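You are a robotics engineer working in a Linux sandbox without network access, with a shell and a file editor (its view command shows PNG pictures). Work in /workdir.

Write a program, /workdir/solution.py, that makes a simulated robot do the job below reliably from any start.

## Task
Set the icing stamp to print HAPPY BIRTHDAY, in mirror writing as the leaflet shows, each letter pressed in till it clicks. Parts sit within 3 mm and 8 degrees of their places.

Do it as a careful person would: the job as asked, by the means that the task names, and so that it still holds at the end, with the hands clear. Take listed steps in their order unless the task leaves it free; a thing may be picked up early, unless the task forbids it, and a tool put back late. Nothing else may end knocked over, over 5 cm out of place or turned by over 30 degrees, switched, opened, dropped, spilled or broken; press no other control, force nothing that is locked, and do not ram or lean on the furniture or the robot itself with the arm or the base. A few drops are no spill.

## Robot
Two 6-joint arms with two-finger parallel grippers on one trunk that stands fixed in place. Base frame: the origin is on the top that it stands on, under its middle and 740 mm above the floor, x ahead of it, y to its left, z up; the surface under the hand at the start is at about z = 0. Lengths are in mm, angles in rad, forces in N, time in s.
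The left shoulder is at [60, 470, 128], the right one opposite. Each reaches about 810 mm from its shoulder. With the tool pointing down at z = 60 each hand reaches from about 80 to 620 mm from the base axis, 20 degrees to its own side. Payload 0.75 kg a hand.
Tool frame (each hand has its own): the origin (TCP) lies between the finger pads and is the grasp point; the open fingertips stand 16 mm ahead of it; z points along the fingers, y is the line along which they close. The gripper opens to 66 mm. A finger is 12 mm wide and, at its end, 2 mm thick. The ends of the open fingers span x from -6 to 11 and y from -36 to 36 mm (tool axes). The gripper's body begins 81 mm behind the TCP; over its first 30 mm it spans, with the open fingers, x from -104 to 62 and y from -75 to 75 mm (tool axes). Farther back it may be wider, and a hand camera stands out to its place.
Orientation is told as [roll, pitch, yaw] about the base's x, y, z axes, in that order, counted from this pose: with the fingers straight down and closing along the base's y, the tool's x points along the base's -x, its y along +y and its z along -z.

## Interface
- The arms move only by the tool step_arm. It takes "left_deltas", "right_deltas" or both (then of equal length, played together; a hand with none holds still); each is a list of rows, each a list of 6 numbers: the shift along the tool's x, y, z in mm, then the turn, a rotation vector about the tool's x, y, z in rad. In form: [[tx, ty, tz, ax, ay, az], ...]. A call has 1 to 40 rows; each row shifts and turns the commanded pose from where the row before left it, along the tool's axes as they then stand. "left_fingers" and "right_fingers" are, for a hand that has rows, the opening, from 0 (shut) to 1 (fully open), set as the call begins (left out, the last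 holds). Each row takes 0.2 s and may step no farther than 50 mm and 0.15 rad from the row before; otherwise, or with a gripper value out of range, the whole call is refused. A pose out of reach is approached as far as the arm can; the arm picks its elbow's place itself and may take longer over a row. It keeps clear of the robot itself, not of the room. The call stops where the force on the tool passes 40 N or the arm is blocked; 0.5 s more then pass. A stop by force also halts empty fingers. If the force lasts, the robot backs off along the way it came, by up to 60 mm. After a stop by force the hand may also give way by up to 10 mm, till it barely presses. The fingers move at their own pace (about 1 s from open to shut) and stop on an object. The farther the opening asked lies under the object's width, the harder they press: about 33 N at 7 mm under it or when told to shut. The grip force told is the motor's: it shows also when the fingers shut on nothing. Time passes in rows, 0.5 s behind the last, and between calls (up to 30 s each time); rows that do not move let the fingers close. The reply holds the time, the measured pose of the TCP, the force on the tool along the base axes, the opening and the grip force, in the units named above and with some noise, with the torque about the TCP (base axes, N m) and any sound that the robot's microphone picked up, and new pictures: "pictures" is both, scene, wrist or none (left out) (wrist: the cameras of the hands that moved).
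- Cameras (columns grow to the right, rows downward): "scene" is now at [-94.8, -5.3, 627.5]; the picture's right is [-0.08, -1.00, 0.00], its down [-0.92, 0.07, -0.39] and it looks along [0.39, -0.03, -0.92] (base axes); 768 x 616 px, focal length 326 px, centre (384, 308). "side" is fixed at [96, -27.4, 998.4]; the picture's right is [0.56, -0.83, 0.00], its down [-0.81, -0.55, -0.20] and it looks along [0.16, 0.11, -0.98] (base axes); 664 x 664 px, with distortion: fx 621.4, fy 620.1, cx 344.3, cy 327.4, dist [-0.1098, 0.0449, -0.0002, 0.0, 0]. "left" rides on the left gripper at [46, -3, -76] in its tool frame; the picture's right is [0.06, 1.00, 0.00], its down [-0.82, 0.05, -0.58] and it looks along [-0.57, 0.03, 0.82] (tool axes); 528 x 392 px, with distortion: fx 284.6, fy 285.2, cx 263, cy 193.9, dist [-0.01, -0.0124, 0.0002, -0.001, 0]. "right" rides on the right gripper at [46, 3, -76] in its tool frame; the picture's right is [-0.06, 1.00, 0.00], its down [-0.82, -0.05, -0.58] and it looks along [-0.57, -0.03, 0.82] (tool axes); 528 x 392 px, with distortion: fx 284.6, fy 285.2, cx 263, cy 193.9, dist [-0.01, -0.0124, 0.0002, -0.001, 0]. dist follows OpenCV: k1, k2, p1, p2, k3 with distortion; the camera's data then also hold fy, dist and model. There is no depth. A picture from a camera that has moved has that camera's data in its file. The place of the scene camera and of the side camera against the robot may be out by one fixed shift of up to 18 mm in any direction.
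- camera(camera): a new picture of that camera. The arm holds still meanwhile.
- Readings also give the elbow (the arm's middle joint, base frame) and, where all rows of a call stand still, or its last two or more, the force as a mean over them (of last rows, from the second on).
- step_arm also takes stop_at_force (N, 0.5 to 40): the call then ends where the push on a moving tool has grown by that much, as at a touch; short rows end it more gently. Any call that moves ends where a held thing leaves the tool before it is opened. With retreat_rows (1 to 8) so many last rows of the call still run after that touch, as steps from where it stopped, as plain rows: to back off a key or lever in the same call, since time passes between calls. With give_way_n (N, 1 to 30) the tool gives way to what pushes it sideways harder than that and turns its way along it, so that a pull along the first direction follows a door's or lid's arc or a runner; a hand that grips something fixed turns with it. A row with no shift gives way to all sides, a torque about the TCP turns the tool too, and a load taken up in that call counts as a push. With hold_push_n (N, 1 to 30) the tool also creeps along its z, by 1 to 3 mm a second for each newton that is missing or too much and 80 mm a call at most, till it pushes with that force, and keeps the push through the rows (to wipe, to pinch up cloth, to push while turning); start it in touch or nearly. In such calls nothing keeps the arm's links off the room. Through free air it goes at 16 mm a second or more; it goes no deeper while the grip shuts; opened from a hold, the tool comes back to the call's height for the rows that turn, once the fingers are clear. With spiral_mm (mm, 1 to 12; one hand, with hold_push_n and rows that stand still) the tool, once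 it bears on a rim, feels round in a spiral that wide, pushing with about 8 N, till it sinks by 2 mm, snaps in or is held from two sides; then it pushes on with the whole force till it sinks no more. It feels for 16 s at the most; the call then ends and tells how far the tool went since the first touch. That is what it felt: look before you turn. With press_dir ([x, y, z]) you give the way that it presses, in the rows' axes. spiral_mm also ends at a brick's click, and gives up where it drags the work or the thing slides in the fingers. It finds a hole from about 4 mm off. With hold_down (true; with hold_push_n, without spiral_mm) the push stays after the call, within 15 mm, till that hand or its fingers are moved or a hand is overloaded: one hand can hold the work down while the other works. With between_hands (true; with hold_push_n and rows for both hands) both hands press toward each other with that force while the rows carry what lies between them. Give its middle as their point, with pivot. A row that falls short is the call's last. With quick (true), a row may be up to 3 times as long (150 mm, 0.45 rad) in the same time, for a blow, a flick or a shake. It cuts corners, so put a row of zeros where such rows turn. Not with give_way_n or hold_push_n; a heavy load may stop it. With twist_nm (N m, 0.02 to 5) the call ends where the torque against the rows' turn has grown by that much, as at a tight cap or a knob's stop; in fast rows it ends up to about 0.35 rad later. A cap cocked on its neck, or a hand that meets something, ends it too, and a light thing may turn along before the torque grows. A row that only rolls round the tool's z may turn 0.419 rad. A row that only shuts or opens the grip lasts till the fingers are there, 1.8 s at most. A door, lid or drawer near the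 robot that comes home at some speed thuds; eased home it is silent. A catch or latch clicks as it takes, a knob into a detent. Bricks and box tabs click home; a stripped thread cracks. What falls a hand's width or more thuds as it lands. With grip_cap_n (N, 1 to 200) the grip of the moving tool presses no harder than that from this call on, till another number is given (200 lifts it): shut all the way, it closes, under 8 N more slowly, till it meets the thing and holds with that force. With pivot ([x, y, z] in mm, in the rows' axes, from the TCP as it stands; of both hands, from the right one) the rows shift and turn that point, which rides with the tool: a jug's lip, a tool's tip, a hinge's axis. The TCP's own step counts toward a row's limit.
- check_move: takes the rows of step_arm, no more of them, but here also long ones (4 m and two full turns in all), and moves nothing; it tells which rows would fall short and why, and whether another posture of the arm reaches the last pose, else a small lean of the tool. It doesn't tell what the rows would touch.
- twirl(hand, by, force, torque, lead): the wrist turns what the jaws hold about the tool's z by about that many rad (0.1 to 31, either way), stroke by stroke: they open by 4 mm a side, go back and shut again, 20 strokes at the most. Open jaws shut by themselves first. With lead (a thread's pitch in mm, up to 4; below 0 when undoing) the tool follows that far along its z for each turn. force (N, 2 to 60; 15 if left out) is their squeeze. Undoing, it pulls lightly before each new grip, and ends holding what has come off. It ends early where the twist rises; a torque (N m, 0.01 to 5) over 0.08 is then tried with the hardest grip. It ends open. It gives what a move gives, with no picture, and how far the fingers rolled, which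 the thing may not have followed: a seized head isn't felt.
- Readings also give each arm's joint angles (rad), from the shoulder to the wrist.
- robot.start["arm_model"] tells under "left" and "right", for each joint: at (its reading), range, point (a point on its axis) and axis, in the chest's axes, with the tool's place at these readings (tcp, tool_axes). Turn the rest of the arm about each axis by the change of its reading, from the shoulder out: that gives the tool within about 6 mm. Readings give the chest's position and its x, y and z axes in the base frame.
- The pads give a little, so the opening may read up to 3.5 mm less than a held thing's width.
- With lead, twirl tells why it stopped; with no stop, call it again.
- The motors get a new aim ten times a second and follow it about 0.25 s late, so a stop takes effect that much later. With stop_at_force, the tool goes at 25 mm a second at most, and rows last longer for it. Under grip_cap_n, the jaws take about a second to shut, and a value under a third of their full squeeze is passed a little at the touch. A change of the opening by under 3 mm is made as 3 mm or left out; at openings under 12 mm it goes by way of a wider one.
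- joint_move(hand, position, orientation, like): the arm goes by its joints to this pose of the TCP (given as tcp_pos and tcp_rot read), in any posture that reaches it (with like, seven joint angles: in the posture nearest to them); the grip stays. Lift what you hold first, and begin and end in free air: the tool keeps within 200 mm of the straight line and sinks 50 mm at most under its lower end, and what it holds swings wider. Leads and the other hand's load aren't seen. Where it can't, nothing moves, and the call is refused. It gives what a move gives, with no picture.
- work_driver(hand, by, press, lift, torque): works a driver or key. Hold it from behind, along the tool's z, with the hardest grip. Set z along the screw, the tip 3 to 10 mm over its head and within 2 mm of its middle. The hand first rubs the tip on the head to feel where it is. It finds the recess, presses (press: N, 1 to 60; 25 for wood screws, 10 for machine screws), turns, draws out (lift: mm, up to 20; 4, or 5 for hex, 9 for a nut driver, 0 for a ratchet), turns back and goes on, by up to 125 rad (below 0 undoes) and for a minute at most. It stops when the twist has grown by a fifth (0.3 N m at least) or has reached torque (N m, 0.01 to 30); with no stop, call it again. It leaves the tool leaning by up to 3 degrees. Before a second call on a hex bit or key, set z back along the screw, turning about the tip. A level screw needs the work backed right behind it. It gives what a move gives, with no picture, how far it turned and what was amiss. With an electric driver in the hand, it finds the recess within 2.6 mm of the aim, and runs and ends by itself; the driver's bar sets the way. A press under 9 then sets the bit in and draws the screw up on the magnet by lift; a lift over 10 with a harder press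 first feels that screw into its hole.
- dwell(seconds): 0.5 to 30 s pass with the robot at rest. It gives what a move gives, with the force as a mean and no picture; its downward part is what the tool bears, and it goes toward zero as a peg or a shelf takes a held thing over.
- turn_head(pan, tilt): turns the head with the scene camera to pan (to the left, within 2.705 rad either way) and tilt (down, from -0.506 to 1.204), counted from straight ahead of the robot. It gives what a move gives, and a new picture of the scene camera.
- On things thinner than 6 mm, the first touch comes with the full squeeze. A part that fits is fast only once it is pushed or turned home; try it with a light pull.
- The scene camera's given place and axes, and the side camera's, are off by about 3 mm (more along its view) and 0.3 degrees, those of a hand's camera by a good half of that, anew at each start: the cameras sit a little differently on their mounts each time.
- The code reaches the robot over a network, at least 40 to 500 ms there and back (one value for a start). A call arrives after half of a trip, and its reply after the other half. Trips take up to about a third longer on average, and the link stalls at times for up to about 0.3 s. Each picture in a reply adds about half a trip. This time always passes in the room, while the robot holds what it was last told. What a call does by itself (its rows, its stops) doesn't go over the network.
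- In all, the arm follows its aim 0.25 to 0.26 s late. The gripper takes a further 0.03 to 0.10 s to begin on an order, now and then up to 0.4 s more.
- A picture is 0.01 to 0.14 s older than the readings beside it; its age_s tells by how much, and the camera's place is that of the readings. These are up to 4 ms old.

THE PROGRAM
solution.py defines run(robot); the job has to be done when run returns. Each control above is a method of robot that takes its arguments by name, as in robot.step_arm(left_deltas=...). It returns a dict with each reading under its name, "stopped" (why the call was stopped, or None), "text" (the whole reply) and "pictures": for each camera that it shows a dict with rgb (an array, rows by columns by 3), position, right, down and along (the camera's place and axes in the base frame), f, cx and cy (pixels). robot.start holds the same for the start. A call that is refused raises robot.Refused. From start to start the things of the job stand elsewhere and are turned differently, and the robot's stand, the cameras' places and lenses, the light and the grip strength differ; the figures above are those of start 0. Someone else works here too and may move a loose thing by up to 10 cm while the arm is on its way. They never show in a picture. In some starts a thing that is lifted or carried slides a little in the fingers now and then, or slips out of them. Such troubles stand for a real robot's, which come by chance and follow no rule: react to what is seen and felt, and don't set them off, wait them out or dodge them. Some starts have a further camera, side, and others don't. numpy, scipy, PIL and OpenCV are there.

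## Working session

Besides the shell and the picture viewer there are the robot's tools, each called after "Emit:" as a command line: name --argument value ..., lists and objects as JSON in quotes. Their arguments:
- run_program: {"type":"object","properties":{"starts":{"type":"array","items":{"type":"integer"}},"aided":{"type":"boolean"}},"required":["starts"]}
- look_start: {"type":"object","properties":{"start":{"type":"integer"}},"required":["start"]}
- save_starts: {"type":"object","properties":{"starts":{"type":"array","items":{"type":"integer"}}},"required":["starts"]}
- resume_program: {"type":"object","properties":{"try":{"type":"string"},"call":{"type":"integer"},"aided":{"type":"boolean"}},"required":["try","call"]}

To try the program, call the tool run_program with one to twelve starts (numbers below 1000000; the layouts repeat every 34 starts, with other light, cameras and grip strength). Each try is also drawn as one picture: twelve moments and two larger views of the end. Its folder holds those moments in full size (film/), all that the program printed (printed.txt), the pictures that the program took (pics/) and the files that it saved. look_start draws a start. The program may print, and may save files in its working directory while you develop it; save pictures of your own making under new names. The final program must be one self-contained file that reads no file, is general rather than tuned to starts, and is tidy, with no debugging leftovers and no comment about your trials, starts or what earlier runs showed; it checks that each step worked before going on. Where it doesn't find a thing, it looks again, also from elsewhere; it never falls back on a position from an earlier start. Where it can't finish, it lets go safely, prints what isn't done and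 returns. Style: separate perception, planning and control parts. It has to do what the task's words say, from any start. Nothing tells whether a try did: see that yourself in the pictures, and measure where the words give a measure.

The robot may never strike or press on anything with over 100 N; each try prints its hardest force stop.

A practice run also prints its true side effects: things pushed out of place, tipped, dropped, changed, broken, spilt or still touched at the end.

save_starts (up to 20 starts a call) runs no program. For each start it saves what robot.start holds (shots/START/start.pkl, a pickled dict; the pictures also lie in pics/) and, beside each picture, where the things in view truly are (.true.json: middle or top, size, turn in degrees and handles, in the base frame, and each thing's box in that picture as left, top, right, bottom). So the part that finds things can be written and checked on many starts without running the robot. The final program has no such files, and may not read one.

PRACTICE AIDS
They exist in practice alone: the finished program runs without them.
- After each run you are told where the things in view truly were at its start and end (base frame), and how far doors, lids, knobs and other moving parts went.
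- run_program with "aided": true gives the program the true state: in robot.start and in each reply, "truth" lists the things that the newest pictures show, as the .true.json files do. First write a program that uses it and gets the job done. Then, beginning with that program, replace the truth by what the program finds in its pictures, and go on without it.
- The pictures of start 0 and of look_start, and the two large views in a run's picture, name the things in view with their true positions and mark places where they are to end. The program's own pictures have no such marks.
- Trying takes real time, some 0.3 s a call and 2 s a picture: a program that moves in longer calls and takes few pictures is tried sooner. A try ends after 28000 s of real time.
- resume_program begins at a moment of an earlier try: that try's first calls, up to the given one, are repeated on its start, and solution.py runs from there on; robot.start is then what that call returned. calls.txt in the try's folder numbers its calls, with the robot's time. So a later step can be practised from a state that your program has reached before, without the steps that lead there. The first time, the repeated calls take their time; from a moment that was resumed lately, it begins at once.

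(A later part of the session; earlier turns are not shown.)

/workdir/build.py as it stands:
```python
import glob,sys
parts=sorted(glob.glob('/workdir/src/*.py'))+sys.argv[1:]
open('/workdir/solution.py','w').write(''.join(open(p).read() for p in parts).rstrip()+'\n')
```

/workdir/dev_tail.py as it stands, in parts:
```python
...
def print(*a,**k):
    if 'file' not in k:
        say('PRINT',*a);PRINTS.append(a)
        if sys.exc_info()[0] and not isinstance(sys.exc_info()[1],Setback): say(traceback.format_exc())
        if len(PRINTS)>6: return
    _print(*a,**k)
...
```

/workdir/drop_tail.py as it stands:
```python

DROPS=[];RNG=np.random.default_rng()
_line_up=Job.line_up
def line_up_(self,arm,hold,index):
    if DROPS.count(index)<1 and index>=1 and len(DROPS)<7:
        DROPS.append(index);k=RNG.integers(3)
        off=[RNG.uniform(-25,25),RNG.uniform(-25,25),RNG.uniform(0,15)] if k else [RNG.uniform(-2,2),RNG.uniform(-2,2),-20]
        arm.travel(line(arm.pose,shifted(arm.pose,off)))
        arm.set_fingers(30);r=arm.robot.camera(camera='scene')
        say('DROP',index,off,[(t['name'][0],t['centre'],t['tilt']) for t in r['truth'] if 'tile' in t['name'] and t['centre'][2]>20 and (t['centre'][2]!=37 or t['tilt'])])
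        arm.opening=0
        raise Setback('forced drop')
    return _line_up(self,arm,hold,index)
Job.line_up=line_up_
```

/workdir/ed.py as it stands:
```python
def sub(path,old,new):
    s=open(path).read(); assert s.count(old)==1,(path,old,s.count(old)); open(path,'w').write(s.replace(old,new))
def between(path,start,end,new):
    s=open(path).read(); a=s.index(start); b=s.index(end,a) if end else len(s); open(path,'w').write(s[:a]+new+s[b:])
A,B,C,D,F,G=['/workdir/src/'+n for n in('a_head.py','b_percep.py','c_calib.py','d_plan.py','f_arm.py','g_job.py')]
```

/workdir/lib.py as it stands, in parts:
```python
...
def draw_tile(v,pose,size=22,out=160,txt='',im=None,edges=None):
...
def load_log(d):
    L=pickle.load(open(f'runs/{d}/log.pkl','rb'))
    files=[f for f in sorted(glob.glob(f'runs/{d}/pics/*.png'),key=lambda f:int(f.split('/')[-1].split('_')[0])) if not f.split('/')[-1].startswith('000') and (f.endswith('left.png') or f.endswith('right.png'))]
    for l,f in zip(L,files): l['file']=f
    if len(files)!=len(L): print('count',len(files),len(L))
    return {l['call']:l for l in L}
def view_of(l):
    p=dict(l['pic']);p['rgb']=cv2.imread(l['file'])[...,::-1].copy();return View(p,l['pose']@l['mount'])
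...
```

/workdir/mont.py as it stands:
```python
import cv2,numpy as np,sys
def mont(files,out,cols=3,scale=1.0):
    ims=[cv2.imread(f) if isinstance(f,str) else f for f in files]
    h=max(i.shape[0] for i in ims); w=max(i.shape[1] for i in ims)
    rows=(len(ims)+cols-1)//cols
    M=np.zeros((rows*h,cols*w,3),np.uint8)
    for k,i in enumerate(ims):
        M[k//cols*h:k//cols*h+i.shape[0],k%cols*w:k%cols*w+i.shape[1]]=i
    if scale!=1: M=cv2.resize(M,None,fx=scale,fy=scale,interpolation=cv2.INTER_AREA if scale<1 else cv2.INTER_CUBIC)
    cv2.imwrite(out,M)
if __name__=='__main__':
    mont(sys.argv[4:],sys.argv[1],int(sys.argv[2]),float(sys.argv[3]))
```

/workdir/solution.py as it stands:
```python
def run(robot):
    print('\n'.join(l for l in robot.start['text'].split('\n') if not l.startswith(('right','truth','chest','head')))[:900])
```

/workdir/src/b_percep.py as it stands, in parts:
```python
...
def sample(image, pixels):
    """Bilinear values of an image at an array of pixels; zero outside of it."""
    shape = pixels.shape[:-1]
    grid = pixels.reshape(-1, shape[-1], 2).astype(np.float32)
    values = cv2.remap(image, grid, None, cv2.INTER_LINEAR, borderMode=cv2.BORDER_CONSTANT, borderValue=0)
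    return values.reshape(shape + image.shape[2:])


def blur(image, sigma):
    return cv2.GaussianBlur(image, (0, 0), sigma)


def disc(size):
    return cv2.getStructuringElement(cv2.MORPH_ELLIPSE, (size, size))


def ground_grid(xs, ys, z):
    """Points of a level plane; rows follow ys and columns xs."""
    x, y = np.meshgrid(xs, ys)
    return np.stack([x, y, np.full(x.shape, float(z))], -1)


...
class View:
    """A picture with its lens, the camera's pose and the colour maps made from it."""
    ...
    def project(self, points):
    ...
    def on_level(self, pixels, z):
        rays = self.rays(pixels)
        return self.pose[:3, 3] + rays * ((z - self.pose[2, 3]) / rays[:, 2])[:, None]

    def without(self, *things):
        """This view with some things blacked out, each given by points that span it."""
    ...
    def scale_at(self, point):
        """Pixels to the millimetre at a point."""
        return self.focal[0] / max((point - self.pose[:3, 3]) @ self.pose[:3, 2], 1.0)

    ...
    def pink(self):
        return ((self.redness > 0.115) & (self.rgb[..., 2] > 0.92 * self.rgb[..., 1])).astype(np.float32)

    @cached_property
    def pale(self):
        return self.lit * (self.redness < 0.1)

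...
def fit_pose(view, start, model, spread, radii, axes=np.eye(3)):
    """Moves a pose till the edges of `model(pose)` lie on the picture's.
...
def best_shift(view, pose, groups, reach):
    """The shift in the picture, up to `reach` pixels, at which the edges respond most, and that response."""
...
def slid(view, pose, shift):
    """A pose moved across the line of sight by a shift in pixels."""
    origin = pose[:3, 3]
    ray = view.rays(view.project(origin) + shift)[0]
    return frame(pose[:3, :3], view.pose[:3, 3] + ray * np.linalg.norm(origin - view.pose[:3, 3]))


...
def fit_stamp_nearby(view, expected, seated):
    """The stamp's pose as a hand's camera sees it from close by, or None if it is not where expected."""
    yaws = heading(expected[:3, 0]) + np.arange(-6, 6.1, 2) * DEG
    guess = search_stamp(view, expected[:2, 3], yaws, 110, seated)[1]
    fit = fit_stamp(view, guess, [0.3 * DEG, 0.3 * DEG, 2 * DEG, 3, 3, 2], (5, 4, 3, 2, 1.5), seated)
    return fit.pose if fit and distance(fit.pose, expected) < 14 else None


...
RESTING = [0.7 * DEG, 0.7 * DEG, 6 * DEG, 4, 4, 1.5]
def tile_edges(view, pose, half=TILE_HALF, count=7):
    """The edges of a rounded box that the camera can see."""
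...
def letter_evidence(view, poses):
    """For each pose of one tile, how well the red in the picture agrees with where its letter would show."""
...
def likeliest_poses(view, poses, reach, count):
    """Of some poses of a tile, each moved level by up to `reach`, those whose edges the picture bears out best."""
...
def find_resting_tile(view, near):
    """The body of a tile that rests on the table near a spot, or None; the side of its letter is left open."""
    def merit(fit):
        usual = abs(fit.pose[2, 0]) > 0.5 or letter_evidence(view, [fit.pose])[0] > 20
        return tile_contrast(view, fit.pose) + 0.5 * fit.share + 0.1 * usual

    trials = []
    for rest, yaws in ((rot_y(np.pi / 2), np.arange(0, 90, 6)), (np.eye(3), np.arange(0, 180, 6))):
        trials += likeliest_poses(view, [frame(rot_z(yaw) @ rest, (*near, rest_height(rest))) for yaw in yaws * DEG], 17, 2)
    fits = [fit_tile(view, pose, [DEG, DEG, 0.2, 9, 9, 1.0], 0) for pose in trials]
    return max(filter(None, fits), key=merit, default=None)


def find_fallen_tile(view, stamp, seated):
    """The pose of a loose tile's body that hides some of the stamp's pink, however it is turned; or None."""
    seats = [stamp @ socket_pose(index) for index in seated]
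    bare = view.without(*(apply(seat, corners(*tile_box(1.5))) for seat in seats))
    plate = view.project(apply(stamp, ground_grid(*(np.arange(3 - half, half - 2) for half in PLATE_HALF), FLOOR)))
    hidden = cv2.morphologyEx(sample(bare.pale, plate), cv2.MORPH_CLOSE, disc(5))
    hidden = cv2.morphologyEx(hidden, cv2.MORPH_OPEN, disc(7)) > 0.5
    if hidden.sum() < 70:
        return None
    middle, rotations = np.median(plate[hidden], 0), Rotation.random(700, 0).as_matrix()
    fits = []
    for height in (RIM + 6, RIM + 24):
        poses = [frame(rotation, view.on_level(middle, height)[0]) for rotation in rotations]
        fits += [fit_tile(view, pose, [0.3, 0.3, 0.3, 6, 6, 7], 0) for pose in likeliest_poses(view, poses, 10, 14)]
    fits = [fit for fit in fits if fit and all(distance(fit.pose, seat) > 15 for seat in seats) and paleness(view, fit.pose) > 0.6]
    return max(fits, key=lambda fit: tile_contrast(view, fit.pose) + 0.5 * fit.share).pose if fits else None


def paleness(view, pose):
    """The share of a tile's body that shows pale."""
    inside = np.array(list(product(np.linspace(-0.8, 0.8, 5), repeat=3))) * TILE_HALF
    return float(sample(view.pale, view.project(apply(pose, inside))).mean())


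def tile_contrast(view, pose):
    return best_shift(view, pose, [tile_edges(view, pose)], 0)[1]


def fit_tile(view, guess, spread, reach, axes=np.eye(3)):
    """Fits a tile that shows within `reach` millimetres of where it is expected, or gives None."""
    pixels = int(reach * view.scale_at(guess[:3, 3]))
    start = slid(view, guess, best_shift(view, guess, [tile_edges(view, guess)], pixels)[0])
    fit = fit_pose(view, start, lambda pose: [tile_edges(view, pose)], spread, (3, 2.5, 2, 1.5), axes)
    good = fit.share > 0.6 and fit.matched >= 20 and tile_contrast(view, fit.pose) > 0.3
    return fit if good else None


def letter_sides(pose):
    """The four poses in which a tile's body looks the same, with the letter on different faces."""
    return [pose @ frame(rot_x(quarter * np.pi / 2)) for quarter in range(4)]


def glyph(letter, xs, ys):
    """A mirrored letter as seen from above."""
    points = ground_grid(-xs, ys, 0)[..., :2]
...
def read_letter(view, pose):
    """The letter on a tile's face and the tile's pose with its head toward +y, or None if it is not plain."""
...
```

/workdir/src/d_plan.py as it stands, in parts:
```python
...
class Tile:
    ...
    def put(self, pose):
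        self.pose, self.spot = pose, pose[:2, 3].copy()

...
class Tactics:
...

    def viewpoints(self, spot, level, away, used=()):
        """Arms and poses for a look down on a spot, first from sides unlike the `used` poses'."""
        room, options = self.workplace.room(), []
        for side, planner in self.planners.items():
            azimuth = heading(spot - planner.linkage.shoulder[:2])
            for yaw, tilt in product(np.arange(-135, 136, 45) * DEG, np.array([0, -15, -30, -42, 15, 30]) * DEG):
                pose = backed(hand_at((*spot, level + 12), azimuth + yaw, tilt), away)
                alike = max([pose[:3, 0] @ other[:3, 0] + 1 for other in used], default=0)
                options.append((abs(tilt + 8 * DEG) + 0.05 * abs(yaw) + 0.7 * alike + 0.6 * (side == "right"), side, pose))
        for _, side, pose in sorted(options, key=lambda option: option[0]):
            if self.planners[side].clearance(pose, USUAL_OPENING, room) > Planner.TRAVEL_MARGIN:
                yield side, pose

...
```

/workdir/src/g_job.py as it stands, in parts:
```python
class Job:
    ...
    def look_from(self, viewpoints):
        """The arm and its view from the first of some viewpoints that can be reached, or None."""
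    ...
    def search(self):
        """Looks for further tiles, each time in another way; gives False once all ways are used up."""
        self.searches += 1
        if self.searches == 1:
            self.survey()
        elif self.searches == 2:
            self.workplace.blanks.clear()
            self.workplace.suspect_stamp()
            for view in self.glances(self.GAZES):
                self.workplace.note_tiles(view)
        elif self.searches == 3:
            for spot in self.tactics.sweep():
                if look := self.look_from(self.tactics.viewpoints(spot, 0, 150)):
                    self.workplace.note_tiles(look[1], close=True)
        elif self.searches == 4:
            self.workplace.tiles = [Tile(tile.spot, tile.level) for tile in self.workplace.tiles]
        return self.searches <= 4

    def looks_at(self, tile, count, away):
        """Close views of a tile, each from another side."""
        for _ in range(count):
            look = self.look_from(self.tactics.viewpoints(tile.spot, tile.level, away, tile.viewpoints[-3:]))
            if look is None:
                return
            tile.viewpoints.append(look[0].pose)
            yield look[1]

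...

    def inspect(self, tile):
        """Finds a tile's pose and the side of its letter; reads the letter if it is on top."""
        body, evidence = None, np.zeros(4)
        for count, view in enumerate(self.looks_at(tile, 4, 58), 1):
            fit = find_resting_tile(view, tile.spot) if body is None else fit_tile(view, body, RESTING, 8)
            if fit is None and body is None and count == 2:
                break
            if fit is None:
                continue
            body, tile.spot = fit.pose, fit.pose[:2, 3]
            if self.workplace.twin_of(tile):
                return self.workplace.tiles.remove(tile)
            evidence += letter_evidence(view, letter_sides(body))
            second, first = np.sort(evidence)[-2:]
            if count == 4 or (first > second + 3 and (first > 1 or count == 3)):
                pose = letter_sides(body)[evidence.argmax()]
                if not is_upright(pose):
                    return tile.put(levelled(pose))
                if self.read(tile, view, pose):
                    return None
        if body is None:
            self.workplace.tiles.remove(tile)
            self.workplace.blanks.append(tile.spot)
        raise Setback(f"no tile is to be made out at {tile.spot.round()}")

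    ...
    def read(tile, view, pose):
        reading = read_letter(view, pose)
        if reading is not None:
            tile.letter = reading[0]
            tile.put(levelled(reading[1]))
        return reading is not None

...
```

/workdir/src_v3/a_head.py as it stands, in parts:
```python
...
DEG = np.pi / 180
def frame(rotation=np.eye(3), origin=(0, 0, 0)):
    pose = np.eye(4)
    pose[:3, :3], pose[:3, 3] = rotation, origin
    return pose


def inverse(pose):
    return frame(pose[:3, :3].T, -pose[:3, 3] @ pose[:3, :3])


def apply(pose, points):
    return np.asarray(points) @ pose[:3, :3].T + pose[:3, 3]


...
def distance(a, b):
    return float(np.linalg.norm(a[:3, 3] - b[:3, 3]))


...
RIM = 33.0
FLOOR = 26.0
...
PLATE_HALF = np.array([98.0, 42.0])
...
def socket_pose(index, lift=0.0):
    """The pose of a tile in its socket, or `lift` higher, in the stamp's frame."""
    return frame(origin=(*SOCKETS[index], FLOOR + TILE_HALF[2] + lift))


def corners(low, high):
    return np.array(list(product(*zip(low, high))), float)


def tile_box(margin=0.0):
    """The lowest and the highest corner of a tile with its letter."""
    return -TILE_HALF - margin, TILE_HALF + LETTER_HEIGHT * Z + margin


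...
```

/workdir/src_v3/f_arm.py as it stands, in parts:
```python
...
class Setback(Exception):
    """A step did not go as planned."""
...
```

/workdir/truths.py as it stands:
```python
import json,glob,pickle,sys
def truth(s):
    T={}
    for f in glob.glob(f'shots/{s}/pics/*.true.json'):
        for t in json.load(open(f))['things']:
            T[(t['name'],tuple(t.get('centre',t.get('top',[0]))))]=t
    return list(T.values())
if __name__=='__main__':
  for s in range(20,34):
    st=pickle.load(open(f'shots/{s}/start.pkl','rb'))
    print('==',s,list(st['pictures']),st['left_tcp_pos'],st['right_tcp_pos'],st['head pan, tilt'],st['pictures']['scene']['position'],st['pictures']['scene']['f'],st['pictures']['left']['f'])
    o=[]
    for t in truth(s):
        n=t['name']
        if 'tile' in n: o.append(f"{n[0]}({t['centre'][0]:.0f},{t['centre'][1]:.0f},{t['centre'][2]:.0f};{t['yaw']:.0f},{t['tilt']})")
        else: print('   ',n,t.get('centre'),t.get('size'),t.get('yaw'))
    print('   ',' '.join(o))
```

View /workdir/v/c.png

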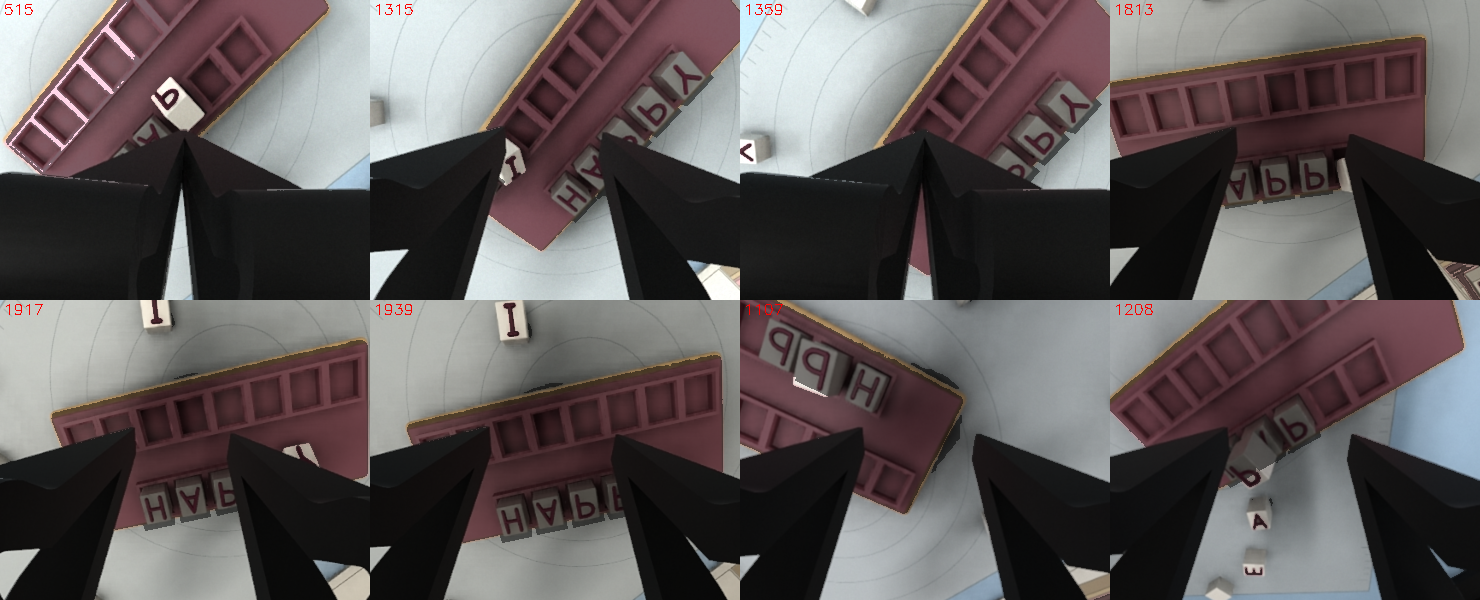

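```bash
cd /workdir && cat > y4.py <<'E'
exec(open('lib.py').read())
import re
L=load_log('019_start59');v=view_of(L[515]);st=L[515]['stamp']
p=v.project(apply(st,np.c_[SOCKETS[5:11]+[11.5,0],[RIM]*6]));
for q in p.round().astype(int):
    w=v.rgb[q[1]-4:q[1]+5,q[0]-4:q[0]+5].reshape(-1,3);k=w[:,1].argmax();print(w[k].round(),round((w[k,0]-w[k,1])/(w[k,0]+w[k,1]+30),3),end='; ')
print()
for d in sorted(glob.glob('runs/01[789]_*')):
    try: T=open(d+'/trace.txt').read()
    except: continue
    m=np.array(re.findall(r'fit_stamp_nearby stamp \((\d+), (\d+)\)',T),float)
    print(d[5:],len(m),'min matched',m[:,0].min(),'min share',(m[:,0]/m[:,1]).min().round(2),'none',T.count('fit_stamp_nearby stamp None'),T.count('stamp is not where'))
E
python y4.py
```

```text
[214. 223. 223.] -0.019; [255. 213. 233.] 0.084; [255. 215. 232.] 0.081; [255. 216. 233.] 0.079; [255. 215. 233.] 0.08; [255. 202. 219.] 0.109; 
017_start1 39 min matched 55.0 min share 0.68 none 0 0
017_start2 39 min matched 52.0 min share 0.67 none 0 0
017_start22 39 min matched 66.0 min share 0.74 none 0 0
017_start5 39 min matched 60.0 min share 0.71 none 0 0
017_start7 39 min matched 47.0 min share 0.71 none 0 0
017_start8 27 min matched 55.0 min share 0.7 none 0 0
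018_start42 40 min matched 68.0 min share 0.75 none 0 1
018_start45 39 min matched 64.0 min share 0.72 none 0 0
018_start46 39 min matched 56.0 min share 0.72 none 0 0
018_start48 39 min matched 63.0 min share 0.8 none 0 0
018_start50 39 min matched 54.0 min share 0.73 none 0 0
018_start52 39 min matched 57.0 min share 0.72 none 0 0
018_start54 39 min matched 58.0 min share 0.71 none 0 0
018_start55 41 min matched 53.0 min share 0.76 none 0 0
018_start57 39 min matched 54.0 min share 0.73 none 0 0
018_start58 39 min matched 50.0 min share 0.72 none 0 0
019_start59 18 min matched 49.0 min share 0.65 none 0 0
019_start60 16 min matched 80.0 min share 0.7 none 0 0
019_start61 9 min matched 83.0 min share 0.79 none 0 0
```

```bash
cd /workdir && cat > y5.py <<'E'
exec(open('lib.py').read())
from multiprocessing import Pool
def job(d):
    L=load_log(d);out=[]
    ls=[l for l in L.values() if l['where'] in('sight_socket','insert')][::2]
    for gain in (0.75,1,1.15,1.3):
        sh=[]
        for l in ls:
            p=dict(l['pic']);p['rgb']=(cv2.imread(l['file'])[...,::-1]*gain).clip(0,255);v=View(p,l['pose']@l['mount'])
            t=[f for f in l['fits'] if f[0]=='tile' and f[2] is not None]
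            if t: v=v.without(apply(t[0][2],corners(*tile_box(1.5))))
            s=fit_stamp_nearby(v,l['stamp'],l['seated']);ref=[f for f in l['fits'] if f[0]=='stamp'][-1][2]
            sh.append(99 if s is None or ref is None else distance(s,ref))
        sh=np.array(sh);out.append(f'{gain}: fail {(sh>50).sum()} off {((sh>.7)&(sh<50)).sum()}')
    return d+f' n={len(ls)} '+' | '.join(out)
with Pool(4) as P: print('\n'.join(P.map(job,['019_start59','017_start2','017_start1','018_start54','018_start58','018_start46'])))
E
nproc; export OMP_NUM_THREADS=1 OPENBLAS_NUM_THREADS=1; python y5.py
cat > e10.py <<'E'
from ed import *
sub(B,'''        return ((self.redness > 0.115) & (self.rgb[..., 2] > 0.92 * self.rgb[..., 1])).astype(np.float32)
''','''        """The stamp's colour, which is fainter where the picture is overexposed."""
        red, green, blue = np.moveaxis(self.rgb, 2, 0)
        return ((self.redness > np.where(red > 248, 0.05, 0.115)) & (blue > 0.92 * green)).astype(np.float32)
''')
sub(B,"return self.lit * (self.redness < 0.1)","return self.lit * (1 - self.pink) * (self.redness < 0.115)")
E
python e10.py; python y5.py
```

```text
2
019_start59 n=9 0.75: fail 0 off 0 | 1: fail 0 off 0 | 1.15: fail 2 off 0 | 1.3: fail 5 off 0
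017_start2 n=20 0.75: fail 0 off 0 | 1: fail 0 off 0 | 1.15: fail 0 off 0 | 1.3: fail 3 off 0
017_start1 n=20 0.75: fail 0 off 0 | 1: fail 0 off 0 | 1.15: fail 3 off 1 | 1.3: fail 7 off 0
018_start54 n=20 0.75: fail 0 off 0 | 1: fail 0 off 0 | 1.15: fail 0 off 0 | 1.3: fail 0 off 0
018_start58 n=20 0.75: fail 0 off 0 | 1: fail 0 off 0 | 1.15: fail 1 off 1 | 1.3: fail 5 off 0
018_start46 n=20 0.75: fail 0 off 0 | 1: fail 0 off 0 | 1.15: fail 0 off 0 | 1.3: fail 1 off 0
019_start59 n=9 0.75: fail 0 off 0 | 1: fail 0 off 0 | 1.15: fail 0 off 0 | 1.3: fail 2 off 0
017_start2 n=20 0.75: fail 0 off 0 | 1: fail 0 off 0 | 1.15: fail 0 off 0 | 1.3: fail 0 off 1
017_start1 n=20 0.75: fail 0 off 0 | 1: fail 0 off 0 | 1.15: fail 0 off 0 | 1.3: fail 3 off 0
018_start54 n=20 0.75: fail 0 off 0 | 1: fail 0 off 0 | 1.15: fail 0 off 0 | 1.3: fail 0 off 1
018_start58 n=20 0.75: fail 0 off 0 | 1: fail 0 off 0 | 1.15: fail 0 off 2 | 1.3: fail 1 off 1
018_start46 n=20 0.75: fail 0 off 0 | 1: fail 0 off 0 | 1.15: fail 0 off 0 | 1.3: fail 0 off 0
```

```bash
cd /workdir && cat > e11.py <<'E'
from ed import *
between(B,"def find_fallen_tile(view, stamp, seated):","def paleness(",'''def find_fallen_tile(views, stamp, seated):
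    """The pose of a loose tile's body on the stamp that several views bear out best, or None."""
    def merit(pose):
        return sum(best_shift(view, pose, [tile_edges(view, pose)], 1)[1] * paleness(view, pose) for view in views)

    seats = [stamp @ socket_pose(index) for index in seated]
    poses = [pose for view in views for pose in poses_hiding_pink(view, stamp, seats)]
    return max((pose for pose in poses if all(distance(pose, seat) > 15 for seat in seats)), key=merit, default=None)


def poses_hiding_pink(view, stamp, seats):
    """Poses of a tile that explain why a part of the stamp shows pale, besides the tiles in their seats."""
    bare = view.without(*(apply(seat, corners(*tile_box(1.5))) for seat in seats))
    plate = view.project(apply(stamp, ground_grid(*(np.arange(3 - half, half - 2) for half in PLATE_HALF), FLOOR)))
    hidden = cv2.morphologyEx(sample(bare.pale, plate), cv2.MORPH_CLOSE, disc(5))
    hidden = cv2.morphologyEx(hidden, cv2.MORPH_OPEN, disc(7)) > 0.5
    if hidden.sum() < 70:
        return []
    fits = []
    for height in (RIM + 6, RIM + 24):
        middle = view.on_level(np.median(plate[hidden], 0), height)[0]
        poses = [frame(rotation, middle) for rotation in Rotation.random(700, 0).as_matrix()]
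        fits += [fit_tile(view, pose, [0.3, 0.3, 0.3, 6, 6, 7], 0) for pose in likeliest_poses(view, poses, 10, 14)]
    return [fit.pose for fit in fits if fit and paleness(view, fit.pose) > 0.6]


''')
sub(D,'''    def viewpoints(self, spot, level, away, used=()):
        """Arms and poses for a look down on a spot, first from sides unlike the `used` poses'."""''','''    def viewpoints(self, spot, used=(), level=0.0, away=58.0, lean=-8 * DEG):
        """Arms and poses for a look at a spot, first those tilted by about `lean` and unlike the `used` poses."""''')
sub(D,"options.append((abs(tilt + 8 * DEG) + ","options.append((abs(tilt - lean) + ")
between(G,"    def looks_at(self, tile, count, away):","    def inspect(self, tile):",'''    def looks_at(self, tile, **stance):
        """Up to four close views of a tile, each from another side."""
        for _ in range(4):
            look = self.look_from(self.tactics.viewpoints(tile.spot, tile.viewpoints[-3:], tile.level, **stance))
            if look is None:
                return
            tile.viewpoints.append(look[0].pose)
            yield look[1]

    def inspect_stamp(self, tile):
        """Finds the pose of a tile that may have fallen on the stamp; strikes it off if there is none."""
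        stamp, seated, views = self.workplace.stamp, self.workplace.seated, []
        for view in self.looks_at(tile, away=85.0, lean=18 * DEG):
            seen = fit_stamp_nearby(view, stamp, seated)
            if seen is not None:
                views.append(View(view.picture, stamp @ inverse(seen) @ view.pose))
        if not views:
            raise Setback("the stamp is not where it was")
        pose = find_fallen_tile(views, stamp, seated)
        return self.workplace.tiles.remove(tile) if pose is None else tile.put(pose)

''')
sub(G,"enumerate(self.looks_at(tile, 4, 58), 1)","enumerate(self.looks_at(tile), 1)")
sub(G,"self.tactics.viewpoints(spot, 0, 150)","self.tactics.viewpoints(spot, away=150.0)")
E
python e11.py; grep -n "viewpoints(" sim_plan.py; cat > y6.py <<'E'
exec(open('lib.py').read())
from multiprocessing import Pool
rng=np.random.default_rng(0)
VARS={'same':lambda a:a,'x.7':lambda a:a*.7,'x1.15':lambda a:a*1.15,'x1.3':lambda a:a*1.3,'warm':lambda a:a*[1.06,1,.92],'cold':lambda a:a*[.93,1,1.07],'green':lambda a:a*[.96,1.04,.96],'mag':lambda a:a*[1.04,.96,1.04],'blur':lambda a:blur(a,1.0),'noise':lambda a:a+rng.normal(0,6,a.shape)}
def job(d):
    L=load_log(d);R={k:np.zeros((5,2),int) for k in VARS}
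    for n,l in enumerate(L.values()):
        if n%3 or not l['fits']: continue
        im=cv2.imread(l['file'])[...,::-1].astype(np.float32);k0,g,r=l['fits'][0]
        if r is None: continue
        base=None
        for k,f in VARS.items():
            p=dict(l['pic']);p['rgb']=f(im).clip(0,255);v=View(p,l['pose']@l['mount'])
            if k0=='rest':
                fit=find_resting_tile(v,g);R[k][0]+=[fit is None or distance(fit.pose,r)>2.5,1]
                e=letter_evidence(v,letter_sides(r));o=np.sort(e);sure=o[-1]>o[-2]+3 and o[-1]>1
                if base is None: base=e.argmax() if sure else -1
                R[k][1]+=[sure and e.argmax()!=base,1]
            elif k0=='tile' and l['where']=='sight_socket':
                fit=fit_tile(v,g,[1.5*DEG,6*DEG,1.5*DEG,3,.5,2],4,l['pose'][:3,:3]);R[k][2]+=[fit is None or distance(fit.pose,r)>1,1]
            elif k0=='tile':
                fit=fit_tile(v,g,RESTING,12);R[k][3]+=[fit is None or distance(fit.pose,r)>2,1]
                if l['where']=='carry':
                    a=read_letter(v,r);a=a and a[0]
                    if base is None: base=a
                    R[k][4]+=[a!=base,1]
    return R
with Pool(2) as P: Rs=P.map(job,sys.argv[1:])
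print('rest evid held take read')
for k in VARS: print(k,' '.join(f'{a}/{b}' for a,b in sum(R[k] for R in Rs)),'   worst run',max(R[k][:,0].sum() for R in Rs))
E
export OMP_NUM_THREADS=1 OPENBLAS_NUM_THREADS=1; time python y6.py 017_start2 017_start1 018_start54 018_start58 018_start46 018_start50 018_start52 017_start7
```

```text
18:        vs=Ta.stamp_viewpoints(h,n);out.append(len(vs))
45:                v=next(Ta.viewpoints(k.spot,0),None)
rest evid held take read
same 0/49 0/49 0/72 0/132 0/33    worst run 0
x.7 0/49 0/49 0/72 0/132 0/33    worst run 0
x1.15 0/49 0/49 0/72 5/132 0/33    worst run 3
x1.3 2/49 1/49 0/72 24/132 0/33    worst run 7
warm 0/49 0/49 0/72 1/132 0/33    worst run 1
cold 0/49 0/49 0/72 2/132 0/33    worst run 2
green 0/49 0/49 0/72 0/132 0/33    worst run 0
mag 0/49 0/49 0/72 0/132 0/33    worst run 0
blur 1/49 0/49 0/72 6/132 0/33    worst run 2
noise 3/49 0/49 2/72 4/132 0/33    worst run 3
real	1m19.008s
user	2m18.995s
sys	0m1.957s
```

```bash
cd /workdir && sed -i 's/Ta.viewpoints(k.spot,0)/Ta.viewpoints(k.spot)/' sim_plan.py && cat > y7.py <<'E'
exec(open('lib.py').read())
ims=[];S=[]
VARS={'same':lambda a:a,'x1.15':lambda a:a*1.15,'blur':lambda a:blur(a,1.0),'cold':lambda a:a*[.93,1,1.07]}
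for d in sys.argv[1:]:
    L=load_log(d)
    for n,l in enumerate(L.values()):
        if n%3 or not l['fits']: continue
        k0,g,r=l['fits'][0]
        if r is None or k0!='tile' or l['where']=='sight_socket': continue
        im=cv2.imread(l['file'])[...,::-1].astype(np.float32)
        for k,f in VARS.items():
            p=dict(l['pic']);p['rgb']=f(im).clip(0,255);v=View(p,l['pose']@l['mount'])
            start=slid(v,g,best_shift(v,g,[tile_edges(v,g)],int(12*v.scale_at(g[:3,3])))[0])
            fit=fit_pose(v,start,lambda pose:[tile_edges(v,pose)],RESTING,(3,2.5,2,1.5));c=tile_contrast(v,fit.pose)
            if k=='same': S.append((fit.share,fit.matched,c))
            if not(fit.share>.6 and fit.matched>=20 and c>.3) or distance(fit.pose,r)>2:
                ims.append(draw_tile(v,fit.pose,24,200,f'{k} {fit.matched}/{fit.expected} c{c:.2f} d{distance(fit.pose,r):.1f}'))
print(np.percentile(S,[0,2,10,50],axis=0));mont(ims[:16],'v/a.png',8,1)
E
rm -f v/a.png; python y7.py 017_start2 017_start1 018_start54 018_start58 018_start46 018_start50 018_start52 017_start7
```

```text
[[ 0.61 21.    0.55]
 [ 0.62 21.    0.56]
 [ 0.82 40.    0.6 ]
 [ 0.98 47.    0.65]]
```

View /workdir/v/a.png

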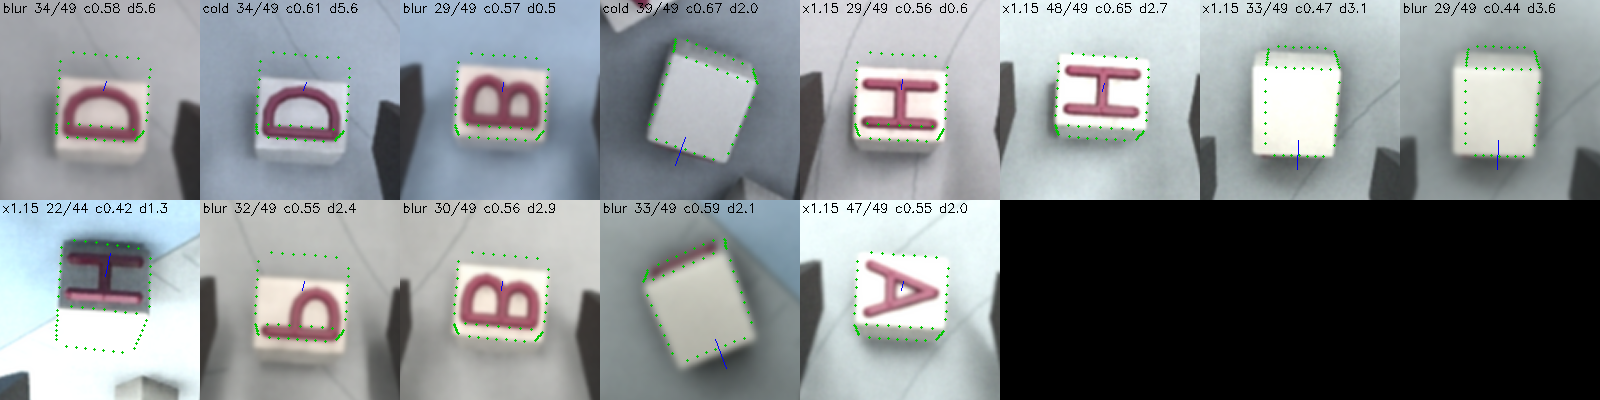

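```bash
cd /workdir && cat > y8.py <<'E'
exec(open('lib.py').read())
from multiprocessing import Pool
plain=any_step
def unlettered(view,pixels):
    if not hasattr(view,'ink'): view.ink=blur(cv2.dilate(((view.redness-.07)/.08).clip(0,1),disc(3)),1)
    return plain(view,pixels)*(1-.93*sample(view.ink,pixels))
def one(v,g,reach,starts,resp):
    globals()['any_step']=resp
    fits=[]
    for r in starts:
        start=slid(v,g,best_shift(v,g,[tile_edges(v,g)],int(min(r,reach)*v.scale_at(g[:3,3])))[0])
        fit=fit_pose(v,start,lambda pose:[tile_edges(v,pose)],RESTING,(3,2.5,2,1.5));fits.append((fit.share+tile_contrast(v,fit.pose),fit))
    fit=max(fits,key=lambda f:f[0])[1]
    return fit.pose if fit.share>.6 and fit.matched>=20 and tile_contrast(v,fit.pose)>.3 else None
M={'old':((99,),plain),'two':((99,2),plain),'three':((99,4,1.5),plain),'ink':((99,),unlettered),'both':((99,2),unlettered)}
VARS={'same':lambda a:a,'x1.15':lambda a:a*1.15,'blur':lambda a:blur(a,1.0)}
def job(d):
    L=load_log(d);E={(m,k):[] for m in M for k in VARS}
    for n,l in enumerate(L.values()):
        if not l['fits'] or not l['truth']: continue
        k0,g,r=l['fits'][0]
        if r is None or k0!='tile' or l['where']=='sight_socket': continue
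        T=np.array([t['centre'] for t in l['truth'] if 'tile' in t['name']])
        if not len(T): continue
        t=T[np.linalg.norm(T-r[:3,3],axis=1).argmin()]
        if np.linalg.norm(t-r[:3,3])>16: continue
        im=cv2.imread(l['file'])[...,::-1].astype(np.float32)
        for k,f in VARS.items():
            p=dict(l['pic']);p['rgb']=f(im).clip(0,255);v=View(p,l['pose']@l['mount'])
            for m in M:
                P=one(v,g,12,*M[m]);E[m,k].append([np.nan]*2 if P is None else (P[:3,3]-t)[:2])
    off=np.nanmedian(E['both','same'],0)
    return {k:np.linalg.norm(np.array(e)-off,axis=1) for k,e in E.items()}
with Pool(2) as P: Rs=P.map(job,sys.argv[1:])
for k in Rs[0]:
    e=np.concatenate([R[k] for R in Rs]);ref=np.concatenate([R['both','same'] for R in Rs]);print(k,len(e),'none',np.isnan(e).sum(),'>4',(e>4).sum(),'worse by 1.5',(e>ref+1.5).sum(),'better by 1.5',(e<ref-1.5).sum(),'rms',np.sqrt(np.nanmean(e**2)).round(2))
E
export OMP_NUM_THREADS=1 OPENBLAS_NUM_THREADS=1; time python y8.py 017_start2 017_start1 018_start54 018_start58 018_start46 018_start50 018_start52 017_start7 018_start42 018_start45 018_start48 018_start55
```

```text
multiprocessing.pool.RemoteTraceback: 
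"""
Traceback (most recent call last):
  File "/workdir/y8.py", line 20, in job
    if not l['fits'] or not l['truth']: continue
                            ~^^^^^^^^^
KeyError: 'truth'
"""

The above exception was the direct cause of the following exception:

Traceback (most recent call last):
  File "/workdir/y8.py", line 34, in <module>
    with Pool(2) as P: Rs=P.map(job,sys.argv[1:])
                          ~~~~~^^^^^^^^^^^^^^^^^^
KeyError: 'truth'

real	0m0.806s
user	0m0.591s
sys	0m0.082s
```

```bash
cd /workdir && python - <<'E'
s=open('y8.py').read()
a=s.index("        if not l['fits'] or not l['truth']");b=s.index("        im=cv2")
s=s[:a]+"        if not l['fits']: continue\n        k0,g,r=l['fits'][0]\n        if r is None or k0!='tile' or l['where']=='sight_socket': continue\n        t=np.zeros(3)\n"+s[b:]
a=s.index("    off=np.nanmedian")
s=s[:a]+"""    off=np.nanmedian([e for k,e in E.items() if k[0]!='old'],0)
    return {k:np.linalg.norm(np.array(e)-off,axis=1) for k,e in E.items()}
with Pool(2) as P: Rs=P.map(job,sys.argv[1:])
for k in Rs[0]:
    e=np.concatenate([R[k] for R in Rs]);print(k,len(e),'none',np.isnan(e).sum(),'>1',(e>1).sum(),'>2',(e>2).sum(),'>4',(e>4).sum())
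"""
open('y8.py','w').write(s)
E
export OMP_NUM_THREADS=1 OPENBLAS_NUM_THREADS=1; time python y8.py 017_start2 017_start1 018_start54 018_start58 018_start46 018_start50 018_start52 017_start7 018_start42 018_start45 018_start48 018_start55
```

```text
('old', 'same') 604 none 2 >1 19 >2 16 >4 2
('old', 'x1.15') 604 none 8 >1 31 >2 17 >4 2
('old', 'blur') 604 none 10 >1 20 >2 17 >4 4
('two', 'same') 604 none 2 >1 17 >2 13 >4 3
('two', 'x1.15') 604 none 5 >1 28 >2 12 >4 2
('two', 'blur') 604 none 6 >1 20 >2 16 >4 5
('three', 'same') 604 none 1 >1 18 >2 12 >4 1
('three', 'x1.15') 604 none 5 >1 26 >2 10 >4 2
('three', 'blur') 604 none 6 >1 21 >2 16 >4 3
('ink', 'same') 604 none 2 >1 14 >2 8 >4 2
('ink', 'x1.15') 604 none 6 >1 27 >2 13 >4 2
('ink', 'blur') 604 none 10 >1 16 >2 10 >4 1
('both', 'same') 604 none 2 >1 12 >2 7 >4 2
('both', 'x1.15') 604 none 4 >1 24 >2 10 >4 2
('both', 'blur') 604 none 6 >1 17 >2 10 >4 1/workdir/y8.py:29: RuntimeWarning: All-NaN slice encountered
  off=np.nanmedian([e for k,e in E.items() if k[0]!='old'],0)

real	1m57.153s
user	3m23.546s
sys	0m1.371s
```

```bash
cd /workdir && cat > y9.py <<'E'
exec(open('y8.py').read().split("M={")[0])
def many(v,g):
    globals()['any_step']=plain;sc=v.scale_at(g[:3,3])
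    s0=best_shift(v,g,[tile_edges(v,g)],int(12*sc))[0];fits=[]
    for s in [s0,0*s0]+[s0+np.array(w)*4*sc for w in((1,0),(-1,0),(0,1),(0,-1))]:
        fit=fit_pose(v,slid(v,g,s),lambda pose:[tile_edges(v,pose)],RESTING,(3,2.5,2,1.5));fits.append(fit)
    return fits[0],max(fits,key=lambda f:f.share+tile_contrast(v,f.pose))
def job(d):
    L=load_log(d);out=[]
    for n,l in enumerate(L.values()):
        if not l['fits']: continue
        k0,g,r=l['fits'][0]
        if k0!='tile' or l['where']=='sight_socket': continue
        v=view_of(l);a,b=many(v,g)
        if distance(a.pose,b.pose)>1.5 or b.share<.75: out.append((distance(a.pose,b.pose)>1.5,np.vstack([draw_tile(v,f.pose,22,130,f'{f.matched}/{f.expected} {tile_contrast(v,f.pose):.2f}') for f in(a,b)])))
    return out
with Pool(2) as P: R=sum(P.map(job,sys.argv[1:]),[])
R.sort(key=lambda r:-r[0]);print(len(R),sum(r[0] for r in R));mont([r[1] for r in R][:36],'v/a.png',12,1)
E
export OMP_NUM_THREADS=1 OPENBLAS_NUM_THREADS=1; rm -f v/a.png; python y9.py 017_start2 017_start1 018_start54 018_start58 018_start46 018_start50 018_start52 017_start7 018_start42 018_start45 018_start48 018_start55
```

```text
61 35
```

View /workdir/v/a.png

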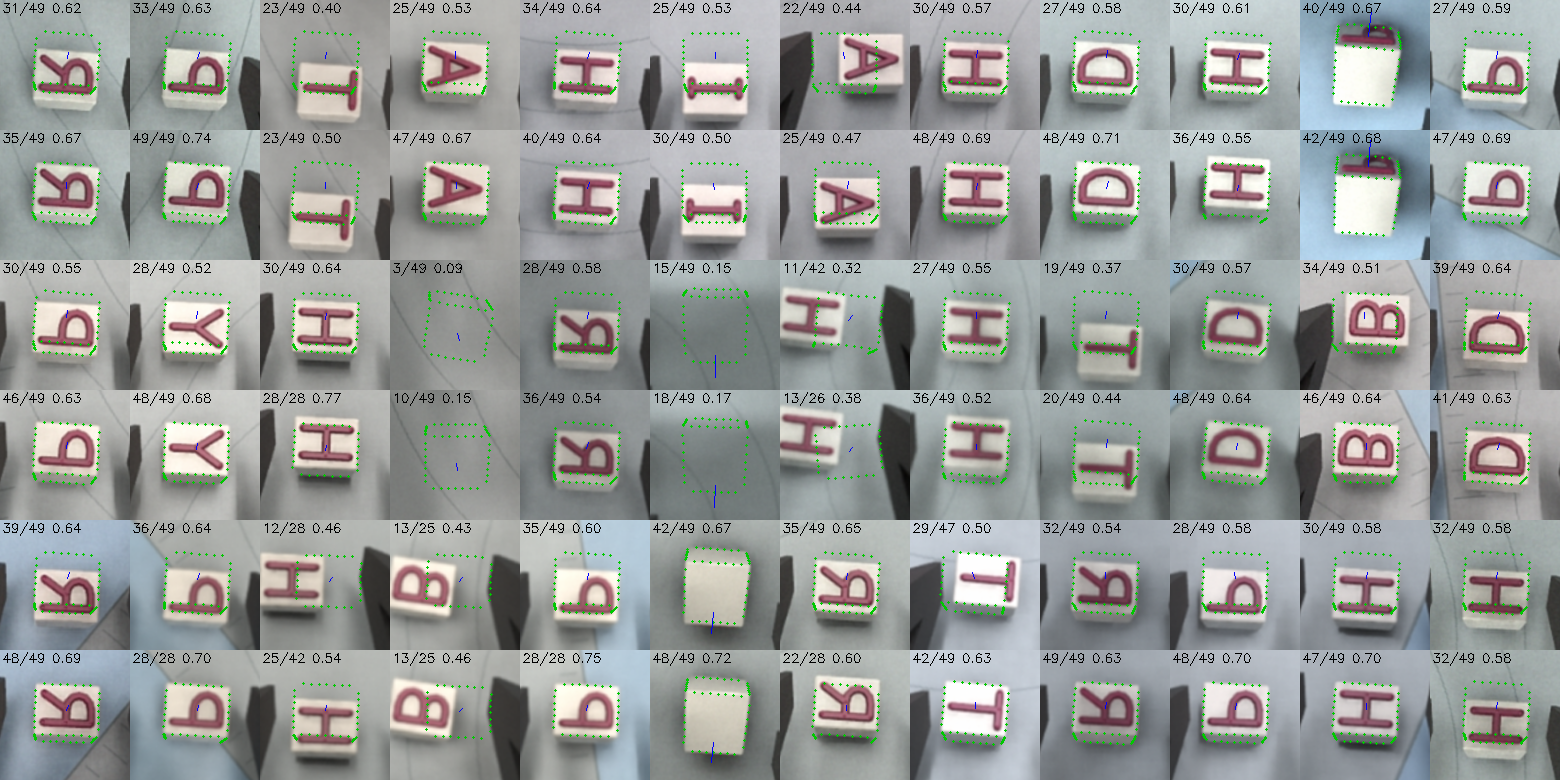

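```bash
cd /workdir && cat > e12.py <<'E'
from ed import *
between(B,"def fit_tile(view, guess","def letter_sides(",'''def fit_tile(view, guess, spread, reach, axes=np.eye(3)):
    """Fits a tile that shows within `reach` millimetres of where it is expected, or gives None.

    A letter's strokes can pass for edges, so the fit also starts from all sides of the best match.
    """
    scale, shifts = view.scale_at(guess[:3, 3]), [np.zeros(2)]
    if reach:
        match = best_shift(view, guess, [tile_edges(view, guess)], int(reach * scale))[0]
        shifts += [match + 4 * scale * np.array(way) for way in ((0, 0), (1, 0), (-1, 0), (0, 1), (0, -1))]
    fits = [fit_pose(view, slid(view, guess, shift), lambda pose: [tile_edges(view, pose)], spread, (3, 2.5, 2, 1.5), axes)
            for shift in shifts]
    fit = max(fits, key=lambda fit: fit.share + tile_contrast(view, fit.pose))
    return fit if fit.share > 0.6 and fit.matched >= 20 and tile_contrast(view, fit.pose) > 0.3 else None


''')
sub(B,"[DEG, DEG, 0.2, 9, 9, 1.0], 0)","[DEG, DEG, 0.2, 9, 9, 1.0], 1)")
E
python e12.py && python - <<'E'
s=open('/workdir/y6.py').read()
s=s.replace("            if k0=='rest':\n                fit=find_resting_tile(v,g);","            if k0=='rest':\n                fit=find_resting_tile(v,g);R[k][0]+=[0,0]\n                if k=='same' and fit is not None:\n                    if distance(fit.pose,r)>1.5: print('rest changed',d,l['call'],distance(fit.pose,r))\n                    r=fit.pose\n                ")
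s=s.replace("4,l['pose'][:3,:3]);R","4,l['pose'][:3,:3])\n                if k=='same' and (fit is None or distance(fit.pose,r)>.7): print('held changed',d,l['call'],fit and distance(fit.pose,r))\n                R")
s=s.replace("fit=fit_tile(v,g,RESTING,12);R","fit=fit_tile(v,g,RESTING,12)\n                if k=='same' and fit is not None: r=fit.pose\n                R")
open('/workdir/y6.py','w').write(s)
E
export OMP_NUM_THREADS=1 OPENBLAS_NUM_THREADS=1; time python y6.py 017_start2 017_start1 018_start54 018_start58 018_start46 018_start50 018_start52 017_start7
```

```text
rest evid held take read
same 0/49 0/49 0/72 0/132 0/33    worst run 0
x.7 0/49 0/49 0/72 0/132 0/33    worst run 0
x1.15 0/49 0/49 0/72 6/132 0/33    worst run 3
x1.3 2/49 1/49 0/72 24/132 0/33    worst run 7
warm 0/49 0/49 0/72 2/132 0/33    worst run 2
cold 0/49 0/49 0/72 4/132 0/33    worst run 2
green 0/49 0/49 0/72 3/132 0/33    worst run 2
mag 0/49 0/49 0/72 3/132 0/33    worst run 1
blur 1/49 0/49 0/72 8/132 0/33    worst run 4
noise 2/49 0/49 2/72 6/132 0/33    worst run 6
real	3m15.072s
user	5m31.172s
sys	0m1.561s
```

```bash
cd /workdir && cat > y7.py <<'E'
exec(open('lib.py').read())
from multiprocessing import Pool
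VARS={'blur':lambda a:blur(a,1.0),'cold':lambda a:a*[.93,1,1.07],'mag':lambda a:a*[1.04,.96,1.04],'x1.15':lambda a:a*1.15}
def job(d):
    L=load_log(d);ims=[]
    for n,l in enumerate(L.values()):
        if n%3 or not l['fits']: continue
        k0,g,r=l['fits'][0]
        if r is None or k0!='tile' or l['where']=='sight_socket': continue
        im=cv2.imread(l['file'])[...,::-1].astype(np.float32);v0=view_of(l);a=fit_tile(v0,g,RESTING,12)
        for k,f in VARS.items():
            p=dict(l['pic']);p['rgb']=f(im).clip(0,255);v=View(p,l['pose']@l['mount']);b=fit_tile(v,g,RESTING,12)
            if a and (b is None or distance(a.pose,b.pose)>2):
                ims.append(np.vstack([draw_tile(w,f.pose if f else g,22,130,f'{t} '+(f'{f.matched}/{f.expected} z{f.pose[2,3]-g[2,3]:.1f}' if f else 'none')) for w,f,t in((v0,a,''),(v,b,k[:2]))]));break
    return ims
with Pool(2) as P: R=sum(P.map(job,sys.argv[1:]),[])
mont(R[:24],'v/a.png',12,1)
E
export OMP_NUM_THREADS=1 OPENBLAS_NUM_THREADS=1; rm -f v/a.png; python y7.py 017_start2 017_start1 018_start54 018_start58 018_start46 018_start50 018_start52 017_start7
```

```text
(no output)
```

View /workdir/v/a.png

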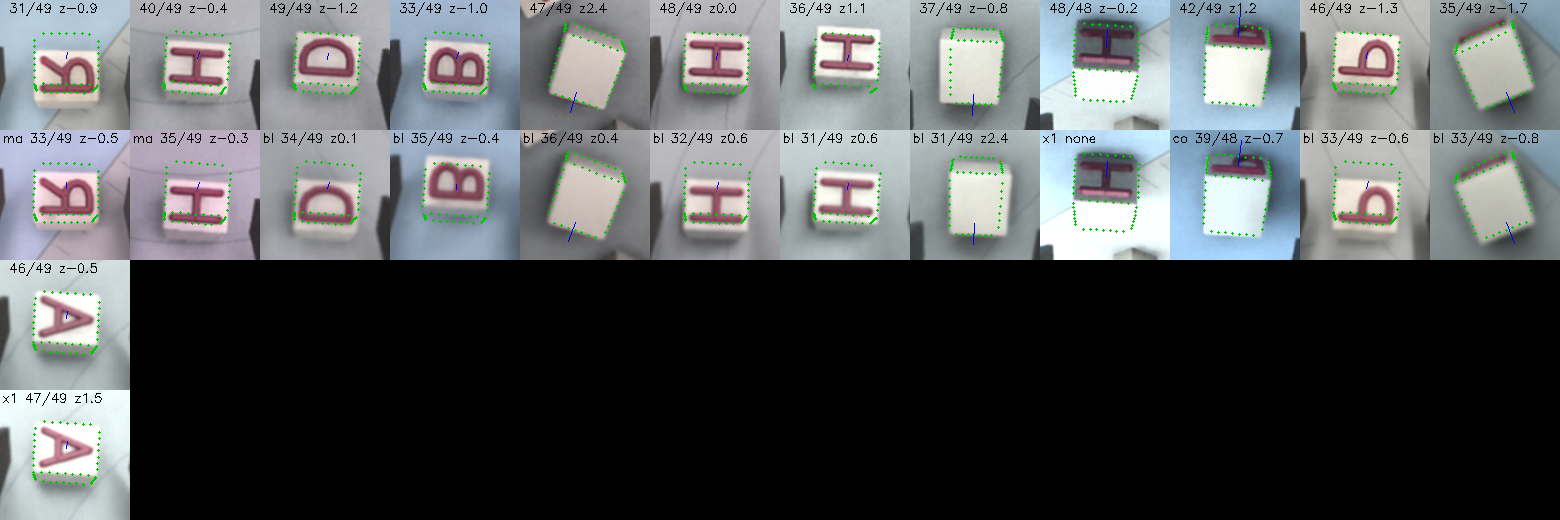

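```bash
cd /workdir && export OMP_NUM_THREADS=1 && python sim_plan.py 0 3 2>&1 | tail -4 | cut -c1-200; python build.py dev_tail.py drop_tail.py && python -c "import ast;ast.parse(open('solution.py').read())"
```

```text
0 9s 10 6 ls 9
1 11s 10 6 ls 11
2 8s 10 6 ls 8
```

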